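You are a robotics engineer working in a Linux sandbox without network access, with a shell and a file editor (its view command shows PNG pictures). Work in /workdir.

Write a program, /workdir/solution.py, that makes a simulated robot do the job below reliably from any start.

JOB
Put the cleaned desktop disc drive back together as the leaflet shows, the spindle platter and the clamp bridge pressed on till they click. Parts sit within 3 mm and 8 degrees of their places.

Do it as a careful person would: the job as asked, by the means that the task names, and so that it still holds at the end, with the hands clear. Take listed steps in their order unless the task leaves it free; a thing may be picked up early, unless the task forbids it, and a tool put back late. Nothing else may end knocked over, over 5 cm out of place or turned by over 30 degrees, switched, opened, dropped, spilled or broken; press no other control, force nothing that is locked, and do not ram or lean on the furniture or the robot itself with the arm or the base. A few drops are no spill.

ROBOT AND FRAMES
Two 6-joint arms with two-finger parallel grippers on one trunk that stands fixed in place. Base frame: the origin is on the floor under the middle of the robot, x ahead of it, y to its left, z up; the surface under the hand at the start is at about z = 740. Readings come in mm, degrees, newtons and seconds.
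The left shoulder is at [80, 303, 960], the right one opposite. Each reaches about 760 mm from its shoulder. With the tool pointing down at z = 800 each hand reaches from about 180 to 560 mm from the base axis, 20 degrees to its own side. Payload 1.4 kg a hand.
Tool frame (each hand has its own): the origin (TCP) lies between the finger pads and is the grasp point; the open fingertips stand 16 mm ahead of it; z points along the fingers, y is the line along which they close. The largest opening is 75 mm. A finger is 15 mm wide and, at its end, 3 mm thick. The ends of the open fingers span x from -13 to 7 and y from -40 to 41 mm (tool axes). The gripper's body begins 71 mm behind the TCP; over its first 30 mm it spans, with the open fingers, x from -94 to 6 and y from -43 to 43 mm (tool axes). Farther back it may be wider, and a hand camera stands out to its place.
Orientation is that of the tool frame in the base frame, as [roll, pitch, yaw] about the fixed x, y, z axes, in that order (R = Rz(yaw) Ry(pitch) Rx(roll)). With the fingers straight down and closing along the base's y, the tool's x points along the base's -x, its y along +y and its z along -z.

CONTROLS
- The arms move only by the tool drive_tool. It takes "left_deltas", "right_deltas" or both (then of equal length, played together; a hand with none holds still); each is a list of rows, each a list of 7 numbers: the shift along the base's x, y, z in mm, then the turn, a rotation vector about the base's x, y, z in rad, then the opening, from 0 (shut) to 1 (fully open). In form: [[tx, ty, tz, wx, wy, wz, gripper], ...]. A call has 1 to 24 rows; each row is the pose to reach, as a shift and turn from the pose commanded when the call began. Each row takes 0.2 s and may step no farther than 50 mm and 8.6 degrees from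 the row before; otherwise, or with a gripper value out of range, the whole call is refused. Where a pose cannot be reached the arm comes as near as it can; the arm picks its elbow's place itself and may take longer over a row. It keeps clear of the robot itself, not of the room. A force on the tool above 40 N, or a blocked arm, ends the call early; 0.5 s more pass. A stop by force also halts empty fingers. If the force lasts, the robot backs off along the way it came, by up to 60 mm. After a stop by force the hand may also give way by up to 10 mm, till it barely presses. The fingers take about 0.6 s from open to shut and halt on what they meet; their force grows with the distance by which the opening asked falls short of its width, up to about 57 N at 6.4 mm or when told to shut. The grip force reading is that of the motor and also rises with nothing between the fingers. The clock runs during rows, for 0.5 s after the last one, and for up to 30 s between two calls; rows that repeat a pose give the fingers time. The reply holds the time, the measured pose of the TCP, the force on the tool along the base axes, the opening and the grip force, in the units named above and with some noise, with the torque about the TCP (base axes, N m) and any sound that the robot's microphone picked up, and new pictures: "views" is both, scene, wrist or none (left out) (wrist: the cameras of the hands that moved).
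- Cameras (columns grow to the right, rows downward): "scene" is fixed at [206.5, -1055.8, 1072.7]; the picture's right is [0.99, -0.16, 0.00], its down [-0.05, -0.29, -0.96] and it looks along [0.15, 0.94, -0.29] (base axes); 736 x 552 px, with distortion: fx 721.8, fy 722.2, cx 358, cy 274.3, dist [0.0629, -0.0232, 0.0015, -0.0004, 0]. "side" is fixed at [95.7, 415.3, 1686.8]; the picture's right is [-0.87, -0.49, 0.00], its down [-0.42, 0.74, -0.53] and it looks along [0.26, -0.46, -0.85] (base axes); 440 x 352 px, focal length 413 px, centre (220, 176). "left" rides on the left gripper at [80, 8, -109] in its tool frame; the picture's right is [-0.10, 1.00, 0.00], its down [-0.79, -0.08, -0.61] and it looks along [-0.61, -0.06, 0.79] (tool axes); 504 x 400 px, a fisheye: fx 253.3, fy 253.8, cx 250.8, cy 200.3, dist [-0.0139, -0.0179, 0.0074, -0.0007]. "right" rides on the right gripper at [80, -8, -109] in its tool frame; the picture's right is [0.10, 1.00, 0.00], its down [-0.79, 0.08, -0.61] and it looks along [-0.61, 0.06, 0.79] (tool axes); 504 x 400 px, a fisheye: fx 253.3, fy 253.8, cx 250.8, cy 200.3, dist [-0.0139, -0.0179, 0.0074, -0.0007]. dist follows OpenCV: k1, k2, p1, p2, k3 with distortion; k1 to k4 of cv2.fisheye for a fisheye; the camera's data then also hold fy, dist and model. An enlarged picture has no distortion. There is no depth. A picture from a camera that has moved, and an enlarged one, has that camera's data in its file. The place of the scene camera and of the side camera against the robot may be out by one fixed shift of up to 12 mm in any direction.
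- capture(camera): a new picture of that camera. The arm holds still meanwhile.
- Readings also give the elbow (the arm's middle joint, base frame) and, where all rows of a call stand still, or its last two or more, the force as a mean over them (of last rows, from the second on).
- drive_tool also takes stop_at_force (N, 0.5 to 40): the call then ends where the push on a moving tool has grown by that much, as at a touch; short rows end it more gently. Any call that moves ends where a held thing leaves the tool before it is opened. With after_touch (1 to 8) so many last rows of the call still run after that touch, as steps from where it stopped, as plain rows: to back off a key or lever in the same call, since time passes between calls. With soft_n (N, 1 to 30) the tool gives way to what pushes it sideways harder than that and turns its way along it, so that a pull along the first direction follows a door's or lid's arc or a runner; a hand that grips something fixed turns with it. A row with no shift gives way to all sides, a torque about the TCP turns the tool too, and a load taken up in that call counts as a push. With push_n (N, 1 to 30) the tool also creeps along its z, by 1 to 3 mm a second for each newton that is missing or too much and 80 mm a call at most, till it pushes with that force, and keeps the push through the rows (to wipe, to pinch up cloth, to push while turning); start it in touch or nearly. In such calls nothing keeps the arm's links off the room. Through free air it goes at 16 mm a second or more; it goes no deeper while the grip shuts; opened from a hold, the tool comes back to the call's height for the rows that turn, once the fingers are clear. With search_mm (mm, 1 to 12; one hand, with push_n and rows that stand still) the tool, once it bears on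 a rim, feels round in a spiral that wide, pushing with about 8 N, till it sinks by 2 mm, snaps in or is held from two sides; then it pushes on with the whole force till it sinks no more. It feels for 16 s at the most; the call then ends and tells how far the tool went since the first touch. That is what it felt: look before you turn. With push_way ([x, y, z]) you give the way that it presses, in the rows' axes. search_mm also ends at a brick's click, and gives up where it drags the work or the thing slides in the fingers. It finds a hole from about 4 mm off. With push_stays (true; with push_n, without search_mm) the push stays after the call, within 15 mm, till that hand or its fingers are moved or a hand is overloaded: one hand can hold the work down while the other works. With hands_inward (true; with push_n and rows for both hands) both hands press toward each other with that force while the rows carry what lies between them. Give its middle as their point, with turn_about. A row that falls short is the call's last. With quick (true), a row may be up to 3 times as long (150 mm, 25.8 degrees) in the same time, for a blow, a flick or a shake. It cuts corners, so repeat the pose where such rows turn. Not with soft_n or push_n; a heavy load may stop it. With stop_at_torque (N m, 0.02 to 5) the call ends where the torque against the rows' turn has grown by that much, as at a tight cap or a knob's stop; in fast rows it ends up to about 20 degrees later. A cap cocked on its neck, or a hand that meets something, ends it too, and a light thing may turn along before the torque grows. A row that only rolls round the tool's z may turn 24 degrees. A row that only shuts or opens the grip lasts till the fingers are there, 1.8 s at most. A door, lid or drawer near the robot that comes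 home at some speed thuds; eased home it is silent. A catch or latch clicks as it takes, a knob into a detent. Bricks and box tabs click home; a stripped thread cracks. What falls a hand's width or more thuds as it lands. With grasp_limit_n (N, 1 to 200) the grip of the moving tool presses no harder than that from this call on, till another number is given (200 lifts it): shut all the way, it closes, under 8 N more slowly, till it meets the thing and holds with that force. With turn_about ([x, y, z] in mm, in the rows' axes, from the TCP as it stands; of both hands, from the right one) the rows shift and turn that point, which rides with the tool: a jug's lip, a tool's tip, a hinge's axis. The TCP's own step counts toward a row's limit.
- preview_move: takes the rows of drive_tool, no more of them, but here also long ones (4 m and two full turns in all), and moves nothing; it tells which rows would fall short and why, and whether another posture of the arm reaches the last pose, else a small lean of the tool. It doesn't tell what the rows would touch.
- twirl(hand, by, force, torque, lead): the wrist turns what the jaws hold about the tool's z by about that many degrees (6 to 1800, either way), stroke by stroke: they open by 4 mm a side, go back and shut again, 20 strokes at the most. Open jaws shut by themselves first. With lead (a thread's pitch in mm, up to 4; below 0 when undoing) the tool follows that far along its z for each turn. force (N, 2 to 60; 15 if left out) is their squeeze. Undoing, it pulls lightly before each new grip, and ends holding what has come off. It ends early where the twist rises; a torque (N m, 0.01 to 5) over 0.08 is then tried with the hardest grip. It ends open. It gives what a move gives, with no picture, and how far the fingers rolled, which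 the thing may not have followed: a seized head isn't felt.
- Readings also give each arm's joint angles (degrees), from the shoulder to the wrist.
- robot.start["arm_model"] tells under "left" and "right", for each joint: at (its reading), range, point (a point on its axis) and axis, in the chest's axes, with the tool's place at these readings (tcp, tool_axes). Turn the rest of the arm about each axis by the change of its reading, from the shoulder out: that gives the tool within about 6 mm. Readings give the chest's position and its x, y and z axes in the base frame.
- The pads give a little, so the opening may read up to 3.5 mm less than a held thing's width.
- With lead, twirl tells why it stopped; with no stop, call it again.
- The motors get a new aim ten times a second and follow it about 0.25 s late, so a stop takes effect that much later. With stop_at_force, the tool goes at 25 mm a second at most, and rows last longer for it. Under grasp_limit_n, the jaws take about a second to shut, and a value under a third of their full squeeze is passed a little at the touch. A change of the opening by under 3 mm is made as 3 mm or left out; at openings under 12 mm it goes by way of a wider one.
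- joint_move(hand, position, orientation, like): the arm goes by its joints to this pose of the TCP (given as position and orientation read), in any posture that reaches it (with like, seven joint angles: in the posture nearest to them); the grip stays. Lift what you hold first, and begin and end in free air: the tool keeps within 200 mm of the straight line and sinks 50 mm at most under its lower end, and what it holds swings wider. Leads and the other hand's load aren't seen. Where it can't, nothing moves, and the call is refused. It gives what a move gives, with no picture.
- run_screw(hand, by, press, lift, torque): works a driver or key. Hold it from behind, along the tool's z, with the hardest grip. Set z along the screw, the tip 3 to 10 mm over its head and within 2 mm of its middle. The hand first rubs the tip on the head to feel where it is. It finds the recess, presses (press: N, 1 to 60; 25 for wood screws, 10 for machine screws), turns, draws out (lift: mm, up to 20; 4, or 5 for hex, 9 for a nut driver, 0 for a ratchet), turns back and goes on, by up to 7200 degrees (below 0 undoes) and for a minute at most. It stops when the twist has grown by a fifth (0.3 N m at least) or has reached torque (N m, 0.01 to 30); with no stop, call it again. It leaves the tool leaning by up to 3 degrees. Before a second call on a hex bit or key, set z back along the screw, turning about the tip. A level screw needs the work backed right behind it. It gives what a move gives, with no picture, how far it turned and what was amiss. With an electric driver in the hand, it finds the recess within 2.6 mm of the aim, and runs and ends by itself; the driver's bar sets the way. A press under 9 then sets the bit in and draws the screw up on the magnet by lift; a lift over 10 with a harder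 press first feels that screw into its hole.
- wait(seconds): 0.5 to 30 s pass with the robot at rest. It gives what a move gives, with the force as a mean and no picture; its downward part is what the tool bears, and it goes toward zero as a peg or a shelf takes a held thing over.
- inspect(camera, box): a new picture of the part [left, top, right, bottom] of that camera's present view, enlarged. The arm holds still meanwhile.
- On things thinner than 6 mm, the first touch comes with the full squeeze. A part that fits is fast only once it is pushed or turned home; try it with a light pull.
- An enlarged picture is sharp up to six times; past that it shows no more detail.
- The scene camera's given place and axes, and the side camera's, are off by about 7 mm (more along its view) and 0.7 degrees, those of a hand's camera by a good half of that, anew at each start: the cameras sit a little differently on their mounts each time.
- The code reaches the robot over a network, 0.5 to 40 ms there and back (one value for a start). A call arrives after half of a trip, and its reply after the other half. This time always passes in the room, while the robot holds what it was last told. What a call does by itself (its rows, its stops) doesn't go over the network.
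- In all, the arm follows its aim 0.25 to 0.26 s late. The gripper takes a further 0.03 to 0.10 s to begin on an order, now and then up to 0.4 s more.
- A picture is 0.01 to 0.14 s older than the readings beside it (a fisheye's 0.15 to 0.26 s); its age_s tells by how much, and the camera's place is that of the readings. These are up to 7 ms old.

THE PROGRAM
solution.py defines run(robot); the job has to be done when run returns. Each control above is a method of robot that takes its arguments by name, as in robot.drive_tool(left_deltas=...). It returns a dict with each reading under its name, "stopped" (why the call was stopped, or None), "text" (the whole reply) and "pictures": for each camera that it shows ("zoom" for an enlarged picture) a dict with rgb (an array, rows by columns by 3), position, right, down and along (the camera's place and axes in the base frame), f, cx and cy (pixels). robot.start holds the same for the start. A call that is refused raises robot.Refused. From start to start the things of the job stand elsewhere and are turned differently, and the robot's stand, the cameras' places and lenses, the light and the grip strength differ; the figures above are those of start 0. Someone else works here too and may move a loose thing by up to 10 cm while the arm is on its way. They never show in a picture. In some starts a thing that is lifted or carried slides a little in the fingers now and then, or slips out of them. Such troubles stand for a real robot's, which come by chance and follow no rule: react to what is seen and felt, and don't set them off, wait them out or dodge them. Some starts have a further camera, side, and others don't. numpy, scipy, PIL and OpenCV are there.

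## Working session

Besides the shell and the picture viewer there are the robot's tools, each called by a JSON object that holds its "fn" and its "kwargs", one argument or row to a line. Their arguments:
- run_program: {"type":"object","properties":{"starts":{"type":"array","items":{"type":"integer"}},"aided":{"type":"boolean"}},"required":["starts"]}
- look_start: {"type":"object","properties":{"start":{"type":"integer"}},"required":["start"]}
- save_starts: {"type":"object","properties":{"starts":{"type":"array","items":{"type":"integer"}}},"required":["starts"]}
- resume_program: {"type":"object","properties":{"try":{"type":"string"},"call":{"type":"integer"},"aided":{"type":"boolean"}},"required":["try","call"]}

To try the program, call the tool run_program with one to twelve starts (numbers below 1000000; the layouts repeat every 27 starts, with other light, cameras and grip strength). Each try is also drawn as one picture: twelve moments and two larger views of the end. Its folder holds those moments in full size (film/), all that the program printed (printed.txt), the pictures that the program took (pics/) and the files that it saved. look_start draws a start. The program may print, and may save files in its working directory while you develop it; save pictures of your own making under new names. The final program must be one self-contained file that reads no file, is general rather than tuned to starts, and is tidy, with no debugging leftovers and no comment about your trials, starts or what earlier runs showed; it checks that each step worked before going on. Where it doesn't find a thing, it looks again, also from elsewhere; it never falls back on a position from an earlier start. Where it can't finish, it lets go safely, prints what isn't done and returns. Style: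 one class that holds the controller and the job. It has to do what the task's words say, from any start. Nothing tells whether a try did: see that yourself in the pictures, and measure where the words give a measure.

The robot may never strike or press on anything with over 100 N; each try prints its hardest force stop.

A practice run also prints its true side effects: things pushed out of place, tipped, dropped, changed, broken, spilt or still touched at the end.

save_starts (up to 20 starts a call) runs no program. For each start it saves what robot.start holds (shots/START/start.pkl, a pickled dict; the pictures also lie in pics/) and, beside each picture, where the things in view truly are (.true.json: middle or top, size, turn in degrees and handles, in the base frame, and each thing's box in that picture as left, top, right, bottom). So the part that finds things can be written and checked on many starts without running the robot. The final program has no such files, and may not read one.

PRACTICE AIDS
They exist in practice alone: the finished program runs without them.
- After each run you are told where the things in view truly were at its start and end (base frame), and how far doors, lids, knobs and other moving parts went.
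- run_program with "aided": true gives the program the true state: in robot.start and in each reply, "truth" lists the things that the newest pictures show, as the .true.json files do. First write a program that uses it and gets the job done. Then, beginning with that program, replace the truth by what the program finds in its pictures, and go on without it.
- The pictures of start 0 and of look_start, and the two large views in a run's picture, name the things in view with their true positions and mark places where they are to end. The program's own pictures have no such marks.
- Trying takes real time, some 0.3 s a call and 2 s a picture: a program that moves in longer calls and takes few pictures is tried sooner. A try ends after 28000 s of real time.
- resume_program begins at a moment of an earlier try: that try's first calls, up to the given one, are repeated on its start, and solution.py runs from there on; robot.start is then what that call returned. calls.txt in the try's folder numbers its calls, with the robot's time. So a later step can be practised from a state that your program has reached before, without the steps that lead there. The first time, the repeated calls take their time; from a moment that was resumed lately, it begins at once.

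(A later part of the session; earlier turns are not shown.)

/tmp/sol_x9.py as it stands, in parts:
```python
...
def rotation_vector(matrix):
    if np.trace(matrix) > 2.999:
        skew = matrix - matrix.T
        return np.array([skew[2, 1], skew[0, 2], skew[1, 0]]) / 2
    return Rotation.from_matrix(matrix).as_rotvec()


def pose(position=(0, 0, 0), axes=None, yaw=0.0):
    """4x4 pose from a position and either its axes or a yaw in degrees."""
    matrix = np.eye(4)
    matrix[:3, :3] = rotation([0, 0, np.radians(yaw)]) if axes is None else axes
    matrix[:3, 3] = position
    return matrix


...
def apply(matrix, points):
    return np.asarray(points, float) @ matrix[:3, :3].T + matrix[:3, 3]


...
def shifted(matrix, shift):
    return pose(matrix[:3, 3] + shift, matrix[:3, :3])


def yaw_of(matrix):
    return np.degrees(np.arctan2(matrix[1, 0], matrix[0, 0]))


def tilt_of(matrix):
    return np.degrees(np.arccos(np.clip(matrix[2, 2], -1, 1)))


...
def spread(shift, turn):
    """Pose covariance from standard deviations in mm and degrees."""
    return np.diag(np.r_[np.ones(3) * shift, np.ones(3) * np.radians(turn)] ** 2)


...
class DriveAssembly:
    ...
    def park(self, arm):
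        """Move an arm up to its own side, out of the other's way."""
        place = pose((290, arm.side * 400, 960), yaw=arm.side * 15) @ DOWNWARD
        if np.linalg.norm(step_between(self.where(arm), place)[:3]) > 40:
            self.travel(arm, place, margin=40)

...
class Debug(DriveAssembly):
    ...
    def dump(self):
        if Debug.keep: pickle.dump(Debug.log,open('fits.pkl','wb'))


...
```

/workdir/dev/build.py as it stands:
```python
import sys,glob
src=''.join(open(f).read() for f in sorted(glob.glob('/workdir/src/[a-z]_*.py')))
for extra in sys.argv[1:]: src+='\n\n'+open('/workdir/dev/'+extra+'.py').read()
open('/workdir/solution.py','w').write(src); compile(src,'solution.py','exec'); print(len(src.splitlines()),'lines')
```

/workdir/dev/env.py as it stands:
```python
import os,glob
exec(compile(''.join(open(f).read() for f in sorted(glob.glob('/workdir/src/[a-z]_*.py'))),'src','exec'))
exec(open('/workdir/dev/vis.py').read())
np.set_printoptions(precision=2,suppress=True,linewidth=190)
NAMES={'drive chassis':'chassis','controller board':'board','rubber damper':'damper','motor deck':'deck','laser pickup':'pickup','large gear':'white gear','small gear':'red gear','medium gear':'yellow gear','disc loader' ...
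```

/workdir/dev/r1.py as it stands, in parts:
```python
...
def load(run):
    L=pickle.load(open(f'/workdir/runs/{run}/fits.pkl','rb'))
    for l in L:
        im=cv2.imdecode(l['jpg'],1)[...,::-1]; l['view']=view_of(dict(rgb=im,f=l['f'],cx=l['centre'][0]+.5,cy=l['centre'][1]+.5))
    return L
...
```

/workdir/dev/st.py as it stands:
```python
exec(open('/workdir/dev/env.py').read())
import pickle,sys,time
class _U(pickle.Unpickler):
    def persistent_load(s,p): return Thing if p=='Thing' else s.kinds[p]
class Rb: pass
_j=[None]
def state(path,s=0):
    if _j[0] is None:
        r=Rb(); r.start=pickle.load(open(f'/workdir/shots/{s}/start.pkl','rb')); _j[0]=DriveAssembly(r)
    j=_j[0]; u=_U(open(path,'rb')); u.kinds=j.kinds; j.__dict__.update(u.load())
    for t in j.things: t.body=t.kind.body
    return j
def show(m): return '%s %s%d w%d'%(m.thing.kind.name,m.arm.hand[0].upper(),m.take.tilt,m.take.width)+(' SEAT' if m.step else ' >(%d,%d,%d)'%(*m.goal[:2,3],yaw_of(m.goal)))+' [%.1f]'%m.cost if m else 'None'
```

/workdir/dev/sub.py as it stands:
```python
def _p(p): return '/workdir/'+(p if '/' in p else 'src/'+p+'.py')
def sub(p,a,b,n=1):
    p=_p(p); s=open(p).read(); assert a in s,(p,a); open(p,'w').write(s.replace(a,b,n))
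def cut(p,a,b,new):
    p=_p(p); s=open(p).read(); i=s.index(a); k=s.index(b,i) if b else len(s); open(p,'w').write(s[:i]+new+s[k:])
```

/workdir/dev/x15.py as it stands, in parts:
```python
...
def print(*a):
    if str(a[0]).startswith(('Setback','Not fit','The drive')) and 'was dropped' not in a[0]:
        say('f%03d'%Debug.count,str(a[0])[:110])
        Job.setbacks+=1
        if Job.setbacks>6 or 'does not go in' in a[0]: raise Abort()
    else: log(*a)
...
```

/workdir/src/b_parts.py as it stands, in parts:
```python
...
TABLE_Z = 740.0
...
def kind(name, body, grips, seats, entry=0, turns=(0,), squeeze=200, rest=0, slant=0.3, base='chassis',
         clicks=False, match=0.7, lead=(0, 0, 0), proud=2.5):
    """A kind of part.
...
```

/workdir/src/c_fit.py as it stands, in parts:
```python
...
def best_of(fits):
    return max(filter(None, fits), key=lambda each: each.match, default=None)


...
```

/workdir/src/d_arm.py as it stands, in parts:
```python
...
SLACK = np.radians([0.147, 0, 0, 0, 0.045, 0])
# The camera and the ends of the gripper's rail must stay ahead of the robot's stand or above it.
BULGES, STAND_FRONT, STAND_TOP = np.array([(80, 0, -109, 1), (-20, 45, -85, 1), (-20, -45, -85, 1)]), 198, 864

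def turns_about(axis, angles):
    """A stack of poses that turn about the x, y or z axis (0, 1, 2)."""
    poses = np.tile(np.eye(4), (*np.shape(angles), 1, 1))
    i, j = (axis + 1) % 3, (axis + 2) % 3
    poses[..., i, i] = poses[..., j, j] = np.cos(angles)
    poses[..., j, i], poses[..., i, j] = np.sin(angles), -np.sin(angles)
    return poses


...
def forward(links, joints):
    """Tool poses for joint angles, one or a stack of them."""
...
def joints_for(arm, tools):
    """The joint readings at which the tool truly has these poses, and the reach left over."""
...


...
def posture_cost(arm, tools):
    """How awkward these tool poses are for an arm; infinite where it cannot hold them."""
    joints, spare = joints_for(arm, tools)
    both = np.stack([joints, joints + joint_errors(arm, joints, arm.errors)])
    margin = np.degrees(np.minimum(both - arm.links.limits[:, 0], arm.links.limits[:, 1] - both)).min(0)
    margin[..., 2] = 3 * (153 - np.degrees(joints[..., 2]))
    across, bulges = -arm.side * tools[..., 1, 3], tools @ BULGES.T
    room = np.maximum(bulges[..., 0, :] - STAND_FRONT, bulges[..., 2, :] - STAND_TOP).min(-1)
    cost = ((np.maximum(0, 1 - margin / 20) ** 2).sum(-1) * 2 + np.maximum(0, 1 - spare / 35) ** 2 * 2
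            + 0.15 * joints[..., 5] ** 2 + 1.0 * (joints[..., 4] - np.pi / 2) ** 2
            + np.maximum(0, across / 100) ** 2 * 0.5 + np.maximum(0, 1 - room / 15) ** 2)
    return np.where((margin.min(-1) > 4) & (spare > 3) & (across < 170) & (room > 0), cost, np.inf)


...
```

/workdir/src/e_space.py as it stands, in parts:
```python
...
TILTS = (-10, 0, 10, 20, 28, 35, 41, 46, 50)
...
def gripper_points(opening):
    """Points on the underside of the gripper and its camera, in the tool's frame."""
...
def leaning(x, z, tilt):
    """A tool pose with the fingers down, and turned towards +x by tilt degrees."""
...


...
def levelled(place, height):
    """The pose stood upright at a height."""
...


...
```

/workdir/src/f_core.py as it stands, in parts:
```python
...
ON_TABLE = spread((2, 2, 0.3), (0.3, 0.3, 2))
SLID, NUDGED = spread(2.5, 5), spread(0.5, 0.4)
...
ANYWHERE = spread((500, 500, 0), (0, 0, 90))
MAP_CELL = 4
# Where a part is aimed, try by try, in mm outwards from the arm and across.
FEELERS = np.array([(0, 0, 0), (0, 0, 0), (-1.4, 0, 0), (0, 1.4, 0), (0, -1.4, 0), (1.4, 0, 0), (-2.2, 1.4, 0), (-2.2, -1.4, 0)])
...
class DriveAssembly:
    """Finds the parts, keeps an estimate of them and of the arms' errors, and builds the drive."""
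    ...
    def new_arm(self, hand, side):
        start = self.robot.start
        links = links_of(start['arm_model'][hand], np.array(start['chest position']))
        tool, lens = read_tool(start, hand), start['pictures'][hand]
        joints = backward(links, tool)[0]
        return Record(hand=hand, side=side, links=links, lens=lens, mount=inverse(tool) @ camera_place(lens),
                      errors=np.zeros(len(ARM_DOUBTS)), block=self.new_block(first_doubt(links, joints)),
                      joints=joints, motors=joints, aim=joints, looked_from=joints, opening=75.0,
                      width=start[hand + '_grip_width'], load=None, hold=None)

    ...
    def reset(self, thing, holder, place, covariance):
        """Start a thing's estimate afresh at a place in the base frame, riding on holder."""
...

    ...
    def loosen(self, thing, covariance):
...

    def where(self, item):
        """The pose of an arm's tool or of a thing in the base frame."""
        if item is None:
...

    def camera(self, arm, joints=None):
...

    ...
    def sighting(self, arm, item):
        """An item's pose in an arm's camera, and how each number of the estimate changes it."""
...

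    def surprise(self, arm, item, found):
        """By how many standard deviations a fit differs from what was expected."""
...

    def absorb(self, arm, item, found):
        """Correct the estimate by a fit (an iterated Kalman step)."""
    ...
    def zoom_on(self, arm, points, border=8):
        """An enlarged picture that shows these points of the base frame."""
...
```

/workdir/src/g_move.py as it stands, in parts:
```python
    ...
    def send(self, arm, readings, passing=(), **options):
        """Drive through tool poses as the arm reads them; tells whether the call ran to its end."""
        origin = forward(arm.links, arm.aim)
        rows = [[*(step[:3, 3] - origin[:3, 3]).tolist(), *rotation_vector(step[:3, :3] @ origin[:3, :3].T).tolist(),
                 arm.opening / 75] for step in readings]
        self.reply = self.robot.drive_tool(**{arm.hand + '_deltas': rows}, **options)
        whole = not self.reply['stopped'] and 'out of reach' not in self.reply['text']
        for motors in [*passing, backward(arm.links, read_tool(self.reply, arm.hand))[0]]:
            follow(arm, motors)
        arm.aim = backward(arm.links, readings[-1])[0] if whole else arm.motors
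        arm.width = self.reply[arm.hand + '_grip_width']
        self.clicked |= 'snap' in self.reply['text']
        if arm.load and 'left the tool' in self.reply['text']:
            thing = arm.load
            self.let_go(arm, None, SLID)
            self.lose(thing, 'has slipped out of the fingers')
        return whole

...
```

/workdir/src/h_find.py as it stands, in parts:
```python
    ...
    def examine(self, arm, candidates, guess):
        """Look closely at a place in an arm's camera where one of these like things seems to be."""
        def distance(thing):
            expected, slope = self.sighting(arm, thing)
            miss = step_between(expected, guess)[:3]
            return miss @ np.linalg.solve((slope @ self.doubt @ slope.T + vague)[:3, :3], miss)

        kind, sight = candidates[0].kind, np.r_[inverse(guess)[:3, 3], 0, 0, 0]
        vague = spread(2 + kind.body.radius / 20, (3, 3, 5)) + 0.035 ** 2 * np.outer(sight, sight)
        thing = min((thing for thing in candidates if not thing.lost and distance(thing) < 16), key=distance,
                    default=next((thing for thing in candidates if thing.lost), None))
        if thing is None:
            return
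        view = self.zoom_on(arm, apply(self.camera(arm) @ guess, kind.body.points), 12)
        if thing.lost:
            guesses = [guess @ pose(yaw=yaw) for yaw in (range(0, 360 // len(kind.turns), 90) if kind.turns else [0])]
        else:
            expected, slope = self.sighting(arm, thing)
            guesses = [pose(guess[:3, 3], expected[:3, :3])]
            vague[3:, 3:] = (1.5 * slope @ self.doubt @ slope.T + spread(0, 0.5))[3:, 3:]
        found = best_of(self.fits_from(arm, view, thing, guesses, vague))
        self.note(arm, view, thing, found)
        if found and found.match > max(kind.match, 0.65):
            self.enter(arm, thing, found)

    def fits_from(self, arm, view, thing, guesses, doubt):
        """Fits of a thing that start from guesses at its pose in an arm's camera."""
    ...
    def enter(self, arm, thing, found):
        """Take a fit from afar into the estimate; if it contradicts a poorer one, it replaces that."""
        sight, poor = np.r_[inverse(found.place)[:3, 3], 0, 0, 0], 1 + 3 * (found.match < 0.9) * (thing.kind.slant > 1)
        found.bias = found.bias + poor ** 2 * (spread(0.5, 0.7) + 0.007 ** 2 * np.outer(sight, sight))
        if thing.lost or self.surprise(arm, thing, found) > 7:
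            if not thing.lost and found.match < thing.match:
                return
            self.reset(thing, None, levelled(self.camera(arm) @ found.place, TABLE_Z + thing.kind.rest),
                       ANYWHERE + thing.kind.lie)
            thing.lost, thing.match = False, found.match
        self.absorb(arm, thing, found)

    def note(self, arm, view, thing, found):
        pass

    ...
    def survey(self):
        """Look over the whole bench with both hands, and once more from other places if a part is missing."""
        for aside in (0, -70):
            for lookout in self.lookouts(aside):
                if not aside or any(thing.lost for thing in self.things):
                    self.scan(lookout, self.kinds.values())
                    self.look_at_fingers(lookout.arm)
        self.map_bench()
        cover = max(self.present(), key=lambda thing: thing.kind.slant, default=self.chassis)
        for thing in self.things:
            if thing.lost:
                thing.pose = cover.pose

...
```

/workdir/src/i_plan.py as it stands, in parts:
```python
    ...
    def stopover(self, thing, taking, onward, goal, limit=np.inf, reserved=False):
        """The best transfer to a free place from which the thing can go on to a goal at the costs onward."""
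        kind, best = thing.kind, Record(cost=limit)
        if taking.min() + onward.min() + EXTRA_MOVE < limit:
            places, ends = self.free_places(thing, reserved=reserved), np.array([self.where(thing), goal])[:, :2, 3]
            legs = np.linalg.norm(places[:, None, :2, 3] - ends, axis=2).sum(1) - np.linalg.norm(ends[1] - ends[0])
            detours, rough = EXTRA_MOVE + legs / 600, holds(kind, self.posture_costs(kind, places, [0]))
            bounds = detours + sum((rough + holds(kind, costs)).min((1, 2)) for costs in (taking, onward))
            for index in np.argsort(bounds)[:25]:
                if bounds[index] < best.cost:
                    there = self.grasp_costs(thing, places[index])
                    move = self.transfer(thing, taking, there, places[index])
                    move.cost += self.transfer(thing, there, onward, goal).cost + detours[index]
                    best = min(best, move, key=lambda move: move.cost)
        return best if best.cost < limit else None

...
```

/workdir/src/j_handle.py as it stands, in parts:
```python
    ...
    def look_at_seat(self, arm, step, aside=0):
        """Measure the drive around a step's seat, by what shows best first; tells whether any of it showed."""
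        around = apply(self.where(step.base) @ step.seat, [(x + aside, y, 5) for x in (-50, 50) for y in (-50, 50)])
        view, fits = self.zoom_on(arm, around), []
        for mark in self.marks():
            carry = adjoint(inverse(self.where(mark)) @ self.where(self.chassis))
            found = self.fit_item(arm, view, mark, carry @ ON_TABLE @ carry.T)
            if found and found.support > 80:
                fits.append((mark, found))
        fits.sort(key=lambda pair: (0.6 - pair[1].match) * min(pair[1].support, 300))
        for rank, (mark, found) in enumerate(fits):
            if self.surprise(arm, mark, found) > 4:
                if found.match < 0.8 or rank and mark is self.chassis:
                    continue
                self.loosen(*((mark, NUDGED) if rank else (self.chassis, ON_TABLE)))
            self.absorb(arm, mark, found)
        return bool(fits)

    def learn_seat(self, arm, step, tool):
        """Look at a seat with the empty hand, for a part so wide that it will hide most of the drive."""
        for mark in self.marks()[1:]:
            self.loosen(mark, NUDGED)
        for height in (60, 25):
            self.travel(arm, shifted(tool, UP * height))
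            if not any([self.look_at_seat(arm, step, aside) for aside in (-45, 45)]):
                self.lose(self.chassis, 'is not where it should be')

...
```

View /workdir/start0/pics/000_scene.png

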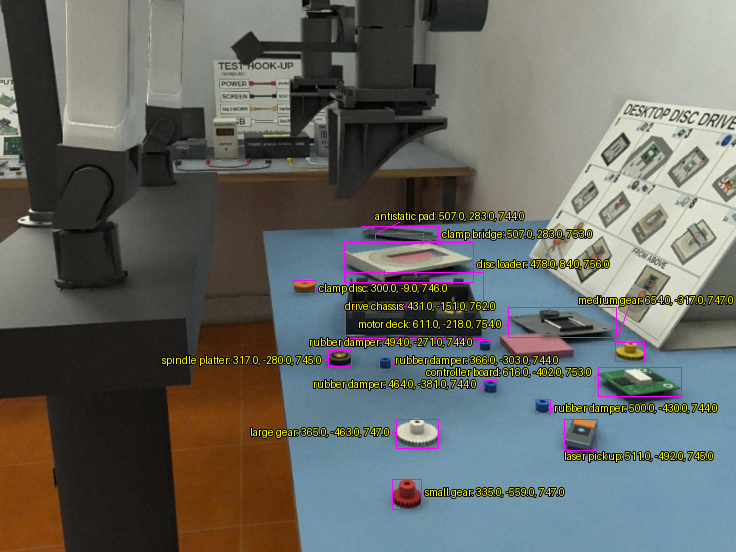

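```bash
cd /workdir; export OMP_NUM_THREADS=1 OPENBLAS_NUM_THREADS=1; cat > /tmp/t.py <<'EOF'
exec(open('/workdir/dev/st.py').read())
for n in (493,495,497,499,500,502):
    j=state(f'/workdir/runs/035_start70/state{n}.pkl')
    a=j.arms[0]; R=forward(a.links,a.motors)
    print(n,a.width,apply(R,[(-94,43,-71),(-94,-43,-71),(-20,45,-85),(-20,-45,-85)]).round().tolist(), apply(j.where(a),[(-94,43,-71),(-94,-43,-71)]).round().tolist())
EOF
timeout 300 python3 /tmp/t.py | cut -c1-330; grep -l "robot's body" runs/0*/log.txt runs/0*/printed.txt 2>/dev/null | head -20
```

```text
493 52.8 [[228.0, 2.0, 914.0], [169.0, 65.0, 914.0], [284.0, 51.0, 925.0], [223.0, 117.0, 924.0]] [[230.0, -1.0, 912.0], [171.0, 62.0, 911.0]]
495 52.8 [[226.0, 2.0, 915.0], [169.0, 66.0, 915.0], [284.0, 49.0, 924.0], [224.0, 117.0, 924.0]] [[227.0, -2.0, 912.0], [170.0, 62.0, 912.0]]
497 52.8 [[223.0, 3.0, 913.0], [167.0, 68.0, 913.0], [281.0, 49.0, 922.0], [223.0, 118.0, 922.0]] [[224.0, -1.0, 910.0], [168.0, 65.0, 910.0]]
499 30.8 [[228.0, 3.0, 914.0], [169.0, 66.0, 915.0], [284.0, 52.0, 923.0], [222.0, 118.0, 925.0]] [[228.0, -1.0, 911.0], [170.0, 62.0, 913.0]]
500 52.8 [[224.0, 4.0, 900.0], [166.0, 67.0, 902.0], [281.0, 53.0, 909.0], [220.0, 119.0, 911.0]] [[227.0, 1.0, 897.0], [168.0, 64.0, 899.0]]
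502 52.8 [[222.0, 3.0, 915.0], [164.0, 67.0, 916.0], [279.0, 51.0, 924.0], [219.0, 118.0, 926.0]] [[224.0, 0.0, 912.0], [166.0, 64.0, 914.0]]
runs/027_start26/log.txt
runs/035_start70/log.txt
```

```bash
cd /workdir; cat > dev/x16.py <<'EOF'
import pickle,time
def run(robot):
    global STAND_FRONT
    STAND_FRONT=0
    j=DriveAssembly(robot); rng=np.random.default_rng(int(robot.start['left_position'][0]*100)); out=[]; t0=time.time()
    for arm in j.arms: j.park(arm)
    for arm in j.arms:
        n=0
        while n<500 and time.time()-t0<500*(1+(arm.side<0)):
            T=pose((rng.uniform(205,320),arm.side*rng.uniform(-120,480),rng.uniform(750,900)),yaw=rng.uniform(0,360))@leaning(0,0,rng.choice(TILTS))
            A=shifted(T,(70,0,40))
            if not np.isfinite(posture_cost(arm,np.array([T,A]))).all(): continue
            pts=apply(T,gripper_points(50))
            if pts[:,0].min()>215: continue
            n+=1
            o=forward(arm.links,arm.aim); g=rng.choice([.2,.6,1.])
            qa=joints_for(arm,A)[0]; mid=forward(arm.links,(qa+arm.aim)/2)
            rows=[[*(s[:3,3]-o[:3,3]).tolist(),*rotation_vector(s[:3,:3]@o[:3,:3].T).tolist(),g] for s in (mid,A,T)]
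            try: r=robot.preview_move(**{arm.hand+'_deltas':rows})
            except robot.Refused as e: print('refused',e); continue
            out.append((arm.side,T,g,r['text']))
            if len(out)<4: print(r['text'][:500])
        pickle.dump(out,open('prev.pkl','wb'))
    print(len(out),time.time()-t0)
EOF
python3 dev/build.py x16
```

```text
1927 lines
```

{"fn": "run_program", "kwargs": {
  "starts": [70,26,1],
  "aided": true
}}

```text
start 70: the program ran to its end; ended at 12 s after 1002 calls; force stops 0; side effects: none; picture: runs/036_start70/film.png
truly, at the start (base frame, mm): drive chassis middle [401.0, 225.0, 762.0], turned 6.0 degrees; controller board middle [464.0, -150.0, 753.0], turned -96.0 degrees; rubber damper middle [326.0, 25.0, 744.0], turned -147.0 degrees; rubber damper middle [451.0, 25.0, 744.0], turned -145.0 degrees; rubber damper middle [509.0, -271.0, 744.0], turned -86.0 degrees; rubber damper middle [332.0, 86.0, 744.0], turned 74.0 degrees; motor deck middle [359.0, -65.0, 756.0], turned 6.0 degrees; laser pickup middle [253.0, 81.0, 745.0], turned 122.0 degrees; large gear middle [308.0, -162.0, 747.0], turned 19.0 degrees; small gear middle [336.0, -281.0, 747.0], turned 146.0 degrees; medium gear middle [573.0, -187.0, 747.0], turned 22.0 degrees; disc loader middle [430.0, 408.0, 756.0], turned -87.0 degrees; clamp disc middle [546.0, 209.0, 746.0], turned -105.0 degrees; spindle platter middle [501.0, -84.0, 745.0], turned -171.0 degrees; clamp bridge middle [443.0, 556.0, 753.0], turned -30.0 degrees; antistatic pad middle [402.0, -35.0, 745.0], turned -84.0 degrees
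truly, at the end (base frame, mm): drive chassis middle [401.0, 225.0, 762.0], turned 6.0 degrees; controller board middle [464.0, -150.0, 753.0], turned -96.0 degrees; rubber damper middle [326.0, 25.0, 744.0], turned -147.0 degrees; rubber damper middle [451.0, 25.0, 744.0], turned -145.0 degrees; rubber damper middle [509.0, -271.0, 744.0], turned -86.0 degrees; rubber damper middle [332.0, 86.0, 744.0], turned 74.0 degrees; motor deck middle [359.0, -65.0, 756.0], turned 6.0 degrees; laser pickup middle [253.0, 81.0, 745.0], turned 122.0 degrees; large gear middle [308.0, -162.0, 747.0], turned 19.0 degrees; small gear middle [336.0, -281.0, 747.0], turned 146.0 degrees; medium gear middle [573.0, -187.0, 747.0], turned 22.0 degrees; disc loader middle [430.0, 408.0, 756.0], turned -87.0 degrees; clamp disc middle [546.0, 209.0, 746.0], turned -105.0 degrees; spindle platter middle [501.0, -84.0, 745.0], turned -171.0 degrees; clamp bridge middle [443.0, 556.0, 753.0], turned -30.0 degrees; antistatic pad middle [434.0, 409.0, 747.0], turned -87.0 degrees
left hand would fall short: row 3 (row 3: the arm would meet the robot's body; short by 9.0 mm and 0.0 degrees; no clear posture reaches the last pose from here; it does with the tool turned by [-8.0, 7.0, -11.0] degrees about the base axes)
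every row is in reach
every row is in reach
1000 91.44238209724426

start 26: the program ran to its end; ended at 39 s after 1002 calls; force stops 0; side effects: none; picture: runs/036_start26/film.png
truly, at the start (base frame, mm): drive chassis middle [461.0, 25.0, 762.0], turned 100.0 degrees; controller board middle [538.0, -316.0, 753.0], turned -99.0 degrees; rubber damper middle [259.0, -220.0, 744.0], turned -137.0 degrees; rubber damper middle [343.0, 24.0, 744.0], turned 94.0 degrees; rubber damper middle [307.0, -63.0, 744.0], turned -99.0 degrees; rubber damper middle [306.0, -488.0, 744.0], turned -45.0 degrees; motor deck middle [461.0, -198.0, 758.0], turned -156.0 degrees; laser pickup middle [422.0, -310.0, 745.0], turned 94.0 degrees; large gear middle [359.0, -201.0, 747.0], turned -87.0 degrees; small gear middle [323.0, -360.0, 747.0], turned 41.0 degrees; medium gear middle [576.0, -162.0, 747.0], turned 106.0 degrees; disc loader middle [456.0, 215.0, 756.0], turned -87.0 degrees; clamp disc middle [251.0, 47.0, 746.0], turned 107.0 degrees; spindle platter middle [524.0, -100.0, 745.0], turned -144.0 degrees; clamp bridge middle [526.0, 359.0, 753.0], turned -18.0 degrees; antistatic pad middle [493.0, -185.0, 745.0], turned -90.0 degrees
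truly, at the end (base frame, mm): drive chassis middle [461.0, 25.0, 762.0], turned 100.0 degrees; controller board middle [538.0, -316.0, 753.0], turned -99.0 degrees; rubber damper middle [259.0, -220.0, 744.0], turned -137.0 degrees; rubber damper middle [343.0, 24.0, 744.0], turned 94.0 degrees; rubber damper middle [307.0, -63.0, 744.0], turned -99.0 degrees; rubber damper middle [306.0, -488.0, 744.0], turned -45.0 degrees; motor deck middle [461.0, -198.0, 758.0], turned -156.0 degrees; laser pickup middle [422.0, -310.0, 745.0], turned 94.0 degrees; large gear middle [359.0, -201.0, 747.0], turned -87.0 degrees; small gear middle [323.0, -360.0, 747.0], turned 41.0 degrees; medium gear middle [576.0, -162.0, 747.0], turned 106.0 degrees; disc loader middle [456.0, 215.0, 756.0], turned -87.0 degrees; clamp disc middle [251.0, 47.0, 746.0], turned 107.0 degrees; spindle platter middle [524.0, -100.0, 745.0], turned -144.0 degrees; clamp bridge middle [526.0, 359.0, 753.0], turned -18.0 degrees; antistatic pad middle [526.0, 359.0, 744.0], turned -108.0 degrees
every row is in reach
every row is in reach
left hand would fall short: row 3 (row 3: the arm would meet the robot's body; short by 9.0 mm and 0.0 degrees; no clear posture reaches the last pose from here; it does with the tool turned by [-11.0, 9.0, -6.0] degrees about the base axes)
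1000 105.08909058570862

start 1: the program ran to its end; ended at 8 s after 1001 calls; force stops 0; side effects: none; picture: runs/036_start1/film.png
truly, at the start (base frame, mm): drive chassis middle [585.0, -37.0, 762.0], turned 173.0 degrees; controller board middle [475.0, -360.0, 753.0], turned -107.0 degrees; rubber damper middle [465.0, -58.0, 744.0], turned 169.0 degrees; rubber damper middle [450.0, -288.0, 744.0], turned -173.0 degrees; rubber damper middle [495.0, -465.0, 745.0], turned 114.0 degrees; rubber damper middle [611.0, -176.0, 744.0], turned -84.0 degrees; motor deck middle [514.0, -496.0, 754.0], turned 107.0 degrees; laser pickup middle [425.0, -188.0, 745.0], turned 105.0 degrees; large gear middle [392.0, -4.0, 747.0], turned -38.0 degrees; small gear middle [387.0, -481.0, 747.0], turned -54.0 degrees; medium gear middle [348.0, -207.0, 747.0], turned 116.0 degrees; disc loader middle [552.0, 180.0, 756.0], turned -89.0 degrees; clamp disc middle [429.0, 163.0, 746.0], turned 166.0 degrees; spindle platter middle [744.0, -285.0, 745.0], turned 61.0 degrees; clamp bridge middle [451.0, 320.0, 753.0], turned -18.0 degrees; antistatic pad middle [475.0, -360.0, 744.0], turned -107.0 degrees
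truly, at the end (base frame, mm): drive chassis middle [585.0, -37.0, 762.0], turned 173.0 degrees; controller board middle [475.0, -360.0, 753.0], turned -107.0 degrees; rubber damper middle [465.0, -58.0, 744.0], turned 169.0 degrees; rubber damper middle [450.0, -288.0, 744.0], turned -173.0 degrees; rubber damper middle [495.0, -465.0, 745.0], turned 114.0 degrees; rubber damper middle [611.0, -176.0, 744.0], turned -84.0 degrees; motor deck middle [514.0, -496.0, 754.0], turned 107.0 degrees; laser pickup middle [425.0, -188.0, 745.0], turned 105.0 degrees; large gear middle [392.0, -4.0, 747.0], turned -38.0 degrees; small gear middle [387.0, -481.0, 747.0], turned -54.0 degrees; medium gear middle [348.0, -207.0, 747.0], turned 116.0 degrees; disc loader middle [552.0, 180.0, 756.0], turned -89.0 degrees; clamp disc middle [429.0, 163.0, 746.0], turned 166.0 degrees; spindle platter middle [744.0, -285.0, 745.0], turned 61.0 degrees; clamp bridge middle [451.0, 320.0, 753.0], turned -18.0 degrees; antistatic pad middle [451.0, 320.0, 744.0], turned -108.0 degrees
every row is in reach
every row is in reach
every row is in reach
1000 89.76906490325928
```

```bash
cd /workdir; export OMP_NUM_THREADS=1 OPENBLAS_NUM_THREADS=1; cat > /tmp/t.py <<'EOF'
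exec(open('/workdir/dev/env.py').read())
import pickle,re
from scipy.optimize import minimize
for s in (70,26,1):
    D=pickle.load(open(f'/workdir/runs/036_start{s}/prev.pkl','rb'))
    T=np.array([d[1] for d in D]); bad=np.array(["robot's body" in d[3] for d in D]); other=np.array([('in reach' not in d[3]) and "robot's body" not in d[3] for d in D])
    G=np.array([d[2] for d in D])
    print(s,bad.sum(),other.sum(),[d[3][:150] for d,o in zip(D,other) if o][:2])
    def room(P,front,top):
        b=T@np.c_[P,np.ones(len(P))].T
        return np.maximum(b[:,0]-front,b[:,2]-top).min(-1)
    old=room(BULGES[:,:3],198,864); print(' old: missed',(bad&(old>0)).sum(),'over',(~bad&~other&(old<=0)).sum())
    best=None
    for f1 in range(160,215,4):
      for t1 in range(860,960,6):
        r1=room(np.array([(80,0,-109)]),f1,t1)
        for f2 in range(156,190,4):
          for t2 in range(880,950,8):
            r=np.minimum(r1,room(np.array([(-94,43,-71),(-94,-43,-71),(6,43,-71),(6,-43,-71)]),f2,t2))
            e=3*(bad&(r>0)).sum()+(~bad&~other&(r<=0)).sum()
            if best is None or e<best[0]: best=(e,f1,t1,f2,t2,(bad&(r>0)).sum(),(~bad&~other&(r<=0)).sum(),r)
    print(best[:-1]); r=best[-1]
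    for i in np.flatnonzero(bad&(r>0))[:8]: print('   miss',T[i,:3,3].round(),round(yaw_of(T[i])),round(180-tilt_of(T[i])),G[i],r[i].round(),re.findall('short by [0-9.]+',D[i][3]))
    print('   y range of bad',np.percentile(np.abs(T[bad,1,3]),[0,50,90,99,100]), 'over y',np.percentile(np.abs(T[~bad&~other&(r<=0),1,3]),[0,25,50,75,100]))
EOF
timeout 500 python3 /tmp/t.py | cut -c1-330
```

```text
70 141 5 ['right hand would fall short: row 2, 3 (row 2: joint 6 at its end (1 is at the shoulder); short by 142.0 mm and 114.0 degrees; no clear posture reaches', 'right hand would fall short: row 2, 3 (row 2: joint 6 at its end (1 is at the shoulder); short by 120.0 mm and 108.0 degrees; no clear posture reaches']
 old: missed 49 over 32
(np.int64(78), 192, 866, 180, 904, np.int64(10), np.int64(48))
   miss [271. -47. 849.] -168 46 0.6 1.0 ['short by 4.0']
   miss [206. -69. 846.] 86 20 0.2 7.0 ['short by 4.0']
   miss [ 231. -304.  892.] -172 20 1.0 53.0 ['short by 21.0']
   miss [ 218. -327.  843.] 158 10 0.6 8.0 ['short by 29.0']
   miss [230.  -8. 762.] -87 10 0.2 3.0 ['short by 4.0']
   miss [ 211. -204.  866.] -143 20 1.0 27.0 ['short by 28.0']
   miss [ 214. -166.  839.] -61 10 0.6 5.0 ['short by 5.0']
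   miss [ 207. -433.  843.] 61 35 0.6 12.0 ['short by 5.0']
   y range of bad [  0.46  74.07 189.62 431.02 476.87] over y [  2.82  40.4   91.13 409.08 479.96]
26 165 4 ['left hand would fall short: row 2, 3 (row 2: joint 6 at its end (1 is at the shoulder); short by 107.0 mm and 103.0 degrees; another posture of the ar', 'left hand would fall short: row 2, 3 (row 2: joint 6 at its end (1 is at the shoulder); short by 119.0 mm and 102.0 degrees; no clear posture reaches ']
 old: missed 51 over 25
(np.int64(77), 188, 866, 172, 904, np.int64(15), np.int64(32))
   miss [212. 331. 855.] -139 10 0.2 20.0 ['short by 5.0']
   miss [224. 201. 763.] 91 10 1.0 9.0 ['short by 5.0']
   miss [222.  78. 791.] 92 10 0.2 7.0 ['short by 6.0']
   miss [267. 145. 763.] -126 41 0.2 3.0 ['short by 4.0']
   miss [230.  89. 820.] 85 10 1.0 6.0 ['short by 6.0']
   miss [303. 199. 759.] -149 35 0.2 5.0 ['short by 4.0']
   miss [249. 102. 766.] 42 20 0.2 1.0 ['short by 9.0']
   miss [206. 337. 851.] -78 10 0.6 16.0 ['short by 6.0']
   y range of bad [  0.02  78.38 219.82 442.71 457.7 ] over y [  8.36  55.31 100.51 396.9  478.25]
1 147 0 []
 old: missed 51 over 17
(np.int64(62), 196, 866, 176, 904, np.int64(10), np.int64(32))
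   miss [217.  -9. 793.] 75 41 0.2 4.0 ['short by 6.0']
   miss [212.  -9. 804.] 74 50 0.2 11.0 ['short by 5.0']
   miss [235. 197. 760.] 65 35 0.2 5.0 ['short by 5.0']
   miss [209. 132. 845.] 81 0 0.6 12.0 ['short by 5.0']
   miss [222. 361. 769.] -104 0 1.0 3.0 ['short by 5.0']
   miss [226. 381. 854.] -141 10 1.0 19.0 ['short by 4.0']
   miss [206. 353. 838.] -172 0 0.6 19.0 ['short by 6.0']
   miss [ 281. -123.  823.] -169 35 1.0 0.0 ['short by 4.0']
   y range of bad [  1.72  78.71 203.89 451.63 465.75] over y [  0.52  41.69 155.78 456.47 479.49]
```

```bash
cd /workdir; export OMP_NUM_THREADS=1 OPENBLAS_NUM_THREADS=1; cp -r src src_old_7; grep -h "spot NEW" runs/035_start*/log.txt | awk '{split($0,a,"m="); m=substr(a[2],1,4); if (m>0.6) print $3,$4, m}' | sed 's/ spot//' | sort | awk '{k=$1; if ($2=="gear") k=k $2; v[k]=v[k] " " $NF} END {for (k in v) print k, v[k]}' | cut -c1-330; grep -h "spot s=" runs/035_start*/log.txt | wc -l
```

```text
platter  0.94 0.95 0.96 0.97 0.98 0.98 0.99 0.99 0.99 0.99 0.99 0.99 0.99
pickup  0.64 0.87 0.88 0.90 0.90 0.91 0.91 0.91 0.92 0.93 0.93 0.93 0.94
whitegear  0.79 0.81 0.83 0.85 0.87 0.89 0.89 0.89 0.90 0.91 0.91 0.95 0.95
board  0.88 0.91 0.91 0.91 0.91 0.91 0.93 0.93 0.94 0.95 0.96 0.97
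yellowgear  0.76 0.77 0.78 0.79 0.81 0.82 0.82 0.83 0.85 0.86 0.86 0.86
damper  0.68 0.89 0.89 0.91 0.92 0.93 0.93 0.94 0.94 0.95 0.95 0.95 0.95 0.95 0.95 0.95 0.95 0.95 0.95 0.96 0.96 0.96 0.96 0.96 0.96 0.96 0.96 0.96 0.96 0.97 0.97 0.97 0.97 0.97 0.97 0.97 0.97 0.97 0.97 0.97 0.97 0.98 0.98 0.98 0.98 0.99 1.00
deck  0.67 0.74 0.74 0.91 0.92 0.94 0.95 0.96 0.97 0.97 0.98 0.98 0.98 0.98
bridge  0.66 0.69 0.70 0.70 0.73 0.73 0.74 0.77 0.78 0.78 0.80 0.83 0.84 0.85 0.85
loader  0.75 0.79 0.80 0.81 0.82 0.82 0.83 0.85 0.88 0.89 0.90 0.90
clamp  0.95 0.96 0.96 0.96 0.96 0.97 0.98 0.98 0.98 0.98 0.99 0.99
redgear  0.81 0.84 0.85 0.85 0.86 0.86 0.87 0.87 0.89 0.89 0.89 0.91 0.94
chassis  0.88 0.90 0.92 0.92 0.93 0.93 0.93 0.93 0.94 0.95 0.95 0.95 0.95 0.96
633
```

```bash
cd /workdir; export OMP_NUM_THREADS=1 OPENBLAS_NUM_THREADS=1; cat > /tmp/e.py <<'EOF'
exec(open('/workdir/dev/sub.py').read())
# body
cut('d_arm',"# The camera and the ends of the gripper's rail","\n\ndef turns_about",
'''# The camera and the corners of the gripper's body, and the x or else the z that keeps each clear of the robot's stand.
BULGES = np.array([(80, 0, -109, 1)] + [(x, y, -71, 1) for x in (-94, 6) for y in (-43, 43)])
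STAND_FRONT, STAND_TOP = np.array([[198] + [180] * 4, [868] + [912] * 4])
''')
sub('d_arm',"bulges[..., 2, :] - STAND_TOP).min(-1)","bulges[..., 2, :] - STAND_TOP).min(-1) - arm.berth")
sub('f_core',"load=None, hold=None)","load=None, hold=None, berth=0)")
sub('g_move',"""        self.clicked |= 'snap' in self.reply['text']
""","""        arm.berth += 8 * ("robot's body" in self.reply['text'])
        self.clicked |= 'snap' in self.reply['text']
""")
# survey
cut('h_find',"        thing = min((thing for thing in candidates if not thing.lost and distance","        found = best_of(self.fits_from(arm, view, thing, guesses, vague))",
'''        known = min((thing for thing in candidates if not thing.lost and distance(thing) < 16), key=distance, default=None)
        thing = known or min(candidates, key=lambda thing: 0 if thing.lost else thing.match)
        if not (known or thing.lost or thing.match < SURE_MATCH):
            return
        view = self.zoom_on(arm, apply(self.camera(arm) @ guess, kind.body.points), 12)
        if known:
            expected, slope = self.sighting(arm, thing)
            guesses = [pose(guess[:3, 3], expected[:3, :3])]
            vague[3:, 3:] = (1.5 * slope @ self.doubt @ slope.T + spread(0, 0.5))[3:, 3:]
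        else:
            guesses = [guess @ pose(yaw=yaw) for yaw in (range(0, 360 // len(kind.turns), 90) if kind.turns else [0])]
''')
cut('h_find',"        if thing.lost or self.surprise(arm, thing, found) > 7:","    def note(",
'''        if thing.lost or self.surprise(arm, thing, found) > 7:
            if not thing.lost and found.match < thing.match:
                return
            self.reset(thing, None, levelled(self.camera(arm) @ found.place, TABLE_Z + thing.kind.rest),
                       ANYWHERE + thing.kind.lie)
            thing.lost, thing.match = False, 0
        thing.match = max(thing.match, found.match)
        self.absorb(arm, thing, found)

''')
sub('f_core',"MAP_CELL = 4\n","MAP_CELL, SURE_MATCH = 4, 0.8\n")
sub('h_find',"if not aside or any(thing.lost for thing in self.things):","if not aside or any(thing.lost for thing in self.things):")
# look_at_seat
cut('j_handle',"            if found and found.support > 80:","    def learn_seat",
'''            if found and found.support > 35:
                fits.append((mark, found))
        fits.sort(key=lambda pair: (pair[1].support < 200 and self.surprise(arm, *pair) > 4,
                                    (0.6 - pair[1].match) * min(pair[1].support, 300)))
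        for rank, (mark, found) in enumerate(fits):
            if self.surprise(arm, mark, found) > 4:
                if found.match < SURE_MATCH or mark is self.chassis and (rank or found.support < 200):
                    continue
                self.loosen(*((mark, NUDGED) if rank else (self.chassis, ON_TABLE)))
            self.absorb(arm, mark, found)
        return bool(fits)

''')
sub('i_plan','''            for index in np.argsort(bounds)[:25]:
                if bounds[index] < best.cost:''','''            for rank, index in enumerate(np.argsort(bounds)[:150]):
                if bounds[index] < best.cost and (rank < 25 or np.isinf(best.cost)):''')
EOF
python3 /tmp/e.py && python3 dev/build.py debug x9; (timeout 550 python3 dev/p2.py $(seq 0 13) > /tmp/p_a.txt 2>&1 &) ; timeout 550 python3 dev/p2.py $(seq 14 26) > /tmp/p_b.txt 2>&1; sleep 20; cut -c1-300 /tmp/p_a.txt /tmp/p_b.txt
```

```text
2039 lines
0 1+4s |15| boaR28>(524,-374,-80) boaR0 damR-10 damR0 damR0 damR0 yelR28 redR0 whiR0 decR28 plaR0 picR10 loaR0 briL10>(380,0,140) briR0 claR0
1 16+3s whiL10>(398,110) damR10>(470,-154) chaR28>(398,-22,180) |10| boaR0 damR0 damR-10 damR28 FAIL-damper yelR0 redR0 whiL0 decR20 plaR50>(470,-154) plaR0 picR0 loaL0 briL0 claL0
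2 11+3s decL0>(308,176,0) chaR10>(362,-44,-80) |9| boaR28 damR10 damR-10 damR0 damR35>(434,-154) damR0 yelR0 redR0 whiR0 decL0 plaR0 picR0 loaL0 briL0 claL0
3 5+3s chaL10>(416,0,160) |11| boaR0 damR-10 damL-10 damR10 damL28 yelR10 redR10 whiR20 decR0 plaR35>(506,-154) plaR0 picR0 loaL10 briL0 claL0
4 10+4s chaL10>(416,44,-19) |18| boaR20 damL-10 damR28 damR35>(488,-154) damR0 damL35 yelR0 redR50>(488,-154) redR0 whiR0 decL35>(380,242,119) decL0 plaR0 picR20 loaL10 briL10 claL0
5 17+3s claR10>(290,-88) damR10>(416,-110) chaL10>(398,22,-40) |6| boaR10 damL-10 damR20 damR0 damL0 yelR0 redR0 whiR0 decR10 plaL0 picR10 loaL0 briL0 claR10
6 11+6s chaL10>(452,0,-140) |21| boaR10 damR20 damR35 damR41>(326,0) damL0 FAIL-damper yelR10 redR10 whiR50>(542,-88)[6] whiR20 decR0 plaR46>(470,-154) plaR0 picR0 loaL20 briL28>(488,264,0) briL0 claL10
7 10+2s whiR0>(398,-132) chaL10>(452,0,-140) |11| boaR0 damR20 damR0 damL0 damR28 yelR10 redL10 whiR20 decR0 plaR10 picR0 loaL20 briL20 claL10
8 5+2s chaL0>(308,66,80) |8| boaR0 damL-10 damR10 damR0 damR28 yelL10 redL28 whiR0 decR0 plaL0 FAIL-pickup loaL0 briL0 claL0
9 11+4s decR0>(434,-286,100) chaL0>(362,-22,-100) |14| boaR28 damR10 damR28 damL35>(452,88) damL0 damL41>(488,-44) damR10 yelR10 redR10 whiL10 decR0 plaR0 picR0 loaL0 briL0 claL0
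10 11+3s yelL10>(344,66) chaR10>(398,-66,-80) |11| boaR46>(470,-462,-120)[6] boaR0 damR10 damR0 damR0 damR0 yelR0 redR0 whiL50>(452,88) whiL0 decR0 plaR0 FAIL-pickup loaL10 briL10 claL10
11 11+5s chaR46>(452,-462,100) |20| boaR41>(560,-330,-120)[6] boaR10 damR-10 damR-10 damR41>(488,-352) damR0 decR0>(416,-132,160) damR0 yelR10 redR0 whiR20 decR0 plaR0 picR28 loaL10>(452,-22,160) loaR0 briL20>(416,-22,100) briR0 claL10>(398,-22) claR0
12 5+3s |19| boaR28 damR20 damR-10 damR28 damR20 yelR0 redR20 whiR0 decR10>(398,-286,0) decR10 plaR0 picR20 loaR20 briL0>(290,-88,80) briR0 claR10
13 11+3s decR0>(434,-506,40) chaR41>(470,-220,180) |14| boaR20 damR10 damR-10 damR20 damR0 yelR20 redR10 whiR0 decR0 plaR0 picR10 loaR0 briL20>(434,-66,0) briR0 claL10>(380,-44) claR0
14 6+4s chaL0>(416,110,-100) |14| boaR20 damL20 damR20 damR20>(398,0) damL0 damL20 yelL10 redL0 whiL0 decR0>(362,-44,180) decL0 plaL0 picL28 loaL10 briL0 claL0
15 16+4s redL0>(434,110) damR10>(452,-110) chaL20>(452,0,-80) |14| boaR10 damL-10 damR-10 damR0 damR50>(488,-110) damR0 yelR0 redL0 whiL0 decR10 plaR20 picR20 loaL10 briL10 claL10
16 11+3s damL10>(290,44) chaL0>(380,132,40) |13| boaR28>(506,44,-19)[5] boaL10 damR10>(308,0) damL-10 damL-10 damL0 damL0 yelR20 redR20 whiR10 decL10 plaR20 picL-10 loaL0 briL0 claL10
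17 20+3s whiL10>(434,176) claL0>(326,154) damR10>(380,-88) chaL10>(398,44,100) |11| boaR0 damR-10 damR-10 damR20 damR28 yelR20 redR28 whiL10 decR10 plaR0 picR0 loaL0 briL0 claL0
18 16+3s whiR0>(344,-198) claR10>(416,-176) chaR10>(416,-44,-100) |10| boaR50>(524,-462,-100)[7] boaR10 damR10 damR-10 damR20 damR0 yelR0 redR0 whiR0 decR0 plaR0 picR0 loaL10 briL10 claR0
19 11+3s damL10>(488,44) chaL0>(362,44,-59) |10| boaR20 damL-10 damL10 damL10 damR41>(434,-66) damR0 yelR0 redR10 whiL0 decR20 plaR0 picR0 loaL0 briL10 claL0
20 5+3s chaL0>(398,0,119) |12| boaR0 damR-10 damR-10 damR0 damL41>(470,110) damL0 yelL0 redR20 whiR0 decR10 plaL0 picR41>(452,-154,40) picR0 loaL10 briL0 claL0
21 5+3s chaL20>(416,-22,0) |11| boaR10 damR-10 damR20 damR20 damR20 yelR0 redR20 whiR10 decR0 plaR0 picR0 loaL20 briL10 claR28
22 10+3s chaL0>(416,88,0) |16| boaR20 damL-10 damL10 damR28 damR35 yelR10 redL0 whiL0 decR20 plaL0 picR28>(290,22,80) picL0 loaL0 briL10 claL0
23 17+3s picR0>(344,-110,40) damL0>(452,132) chaL0>(362,44,-100) |10| boaR20 damL0 damL10 damR20 damR0 yelR46>(434,-88) yelR0 redR0 whiL10 decL20 plaR0 picR10 loaL0 briL0 claL0
24 11+3s plaR10>(452,-66) chaL0>(380,44,-59) |10| boaR20 damL-10 damR0 damL0 damL20 yelR35 redR0 whiR0 decR20 plaR0 picR10 loaL10 briL20 claL0
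25 5+3s chaR10>(488,-88,-80) |11| boaR10 damR20 damR20 damR0 damR0 yelR0 redR0 whiR0 decR0 plaR0 picR10 loaL20 briL28>(290,-44,100) briR0 claR10
26 5+2s chaR20>(452,0,160) |9| boaR0 damR-10 damR-10 damR20 damR0 yelR20 redR20 whiR20 decR10 plaR10 picR0 loaL0 briL10 claL0
```

```bash
cd /workdir; python3 dev/build.py debug x9
```

```text
2039 lines
```

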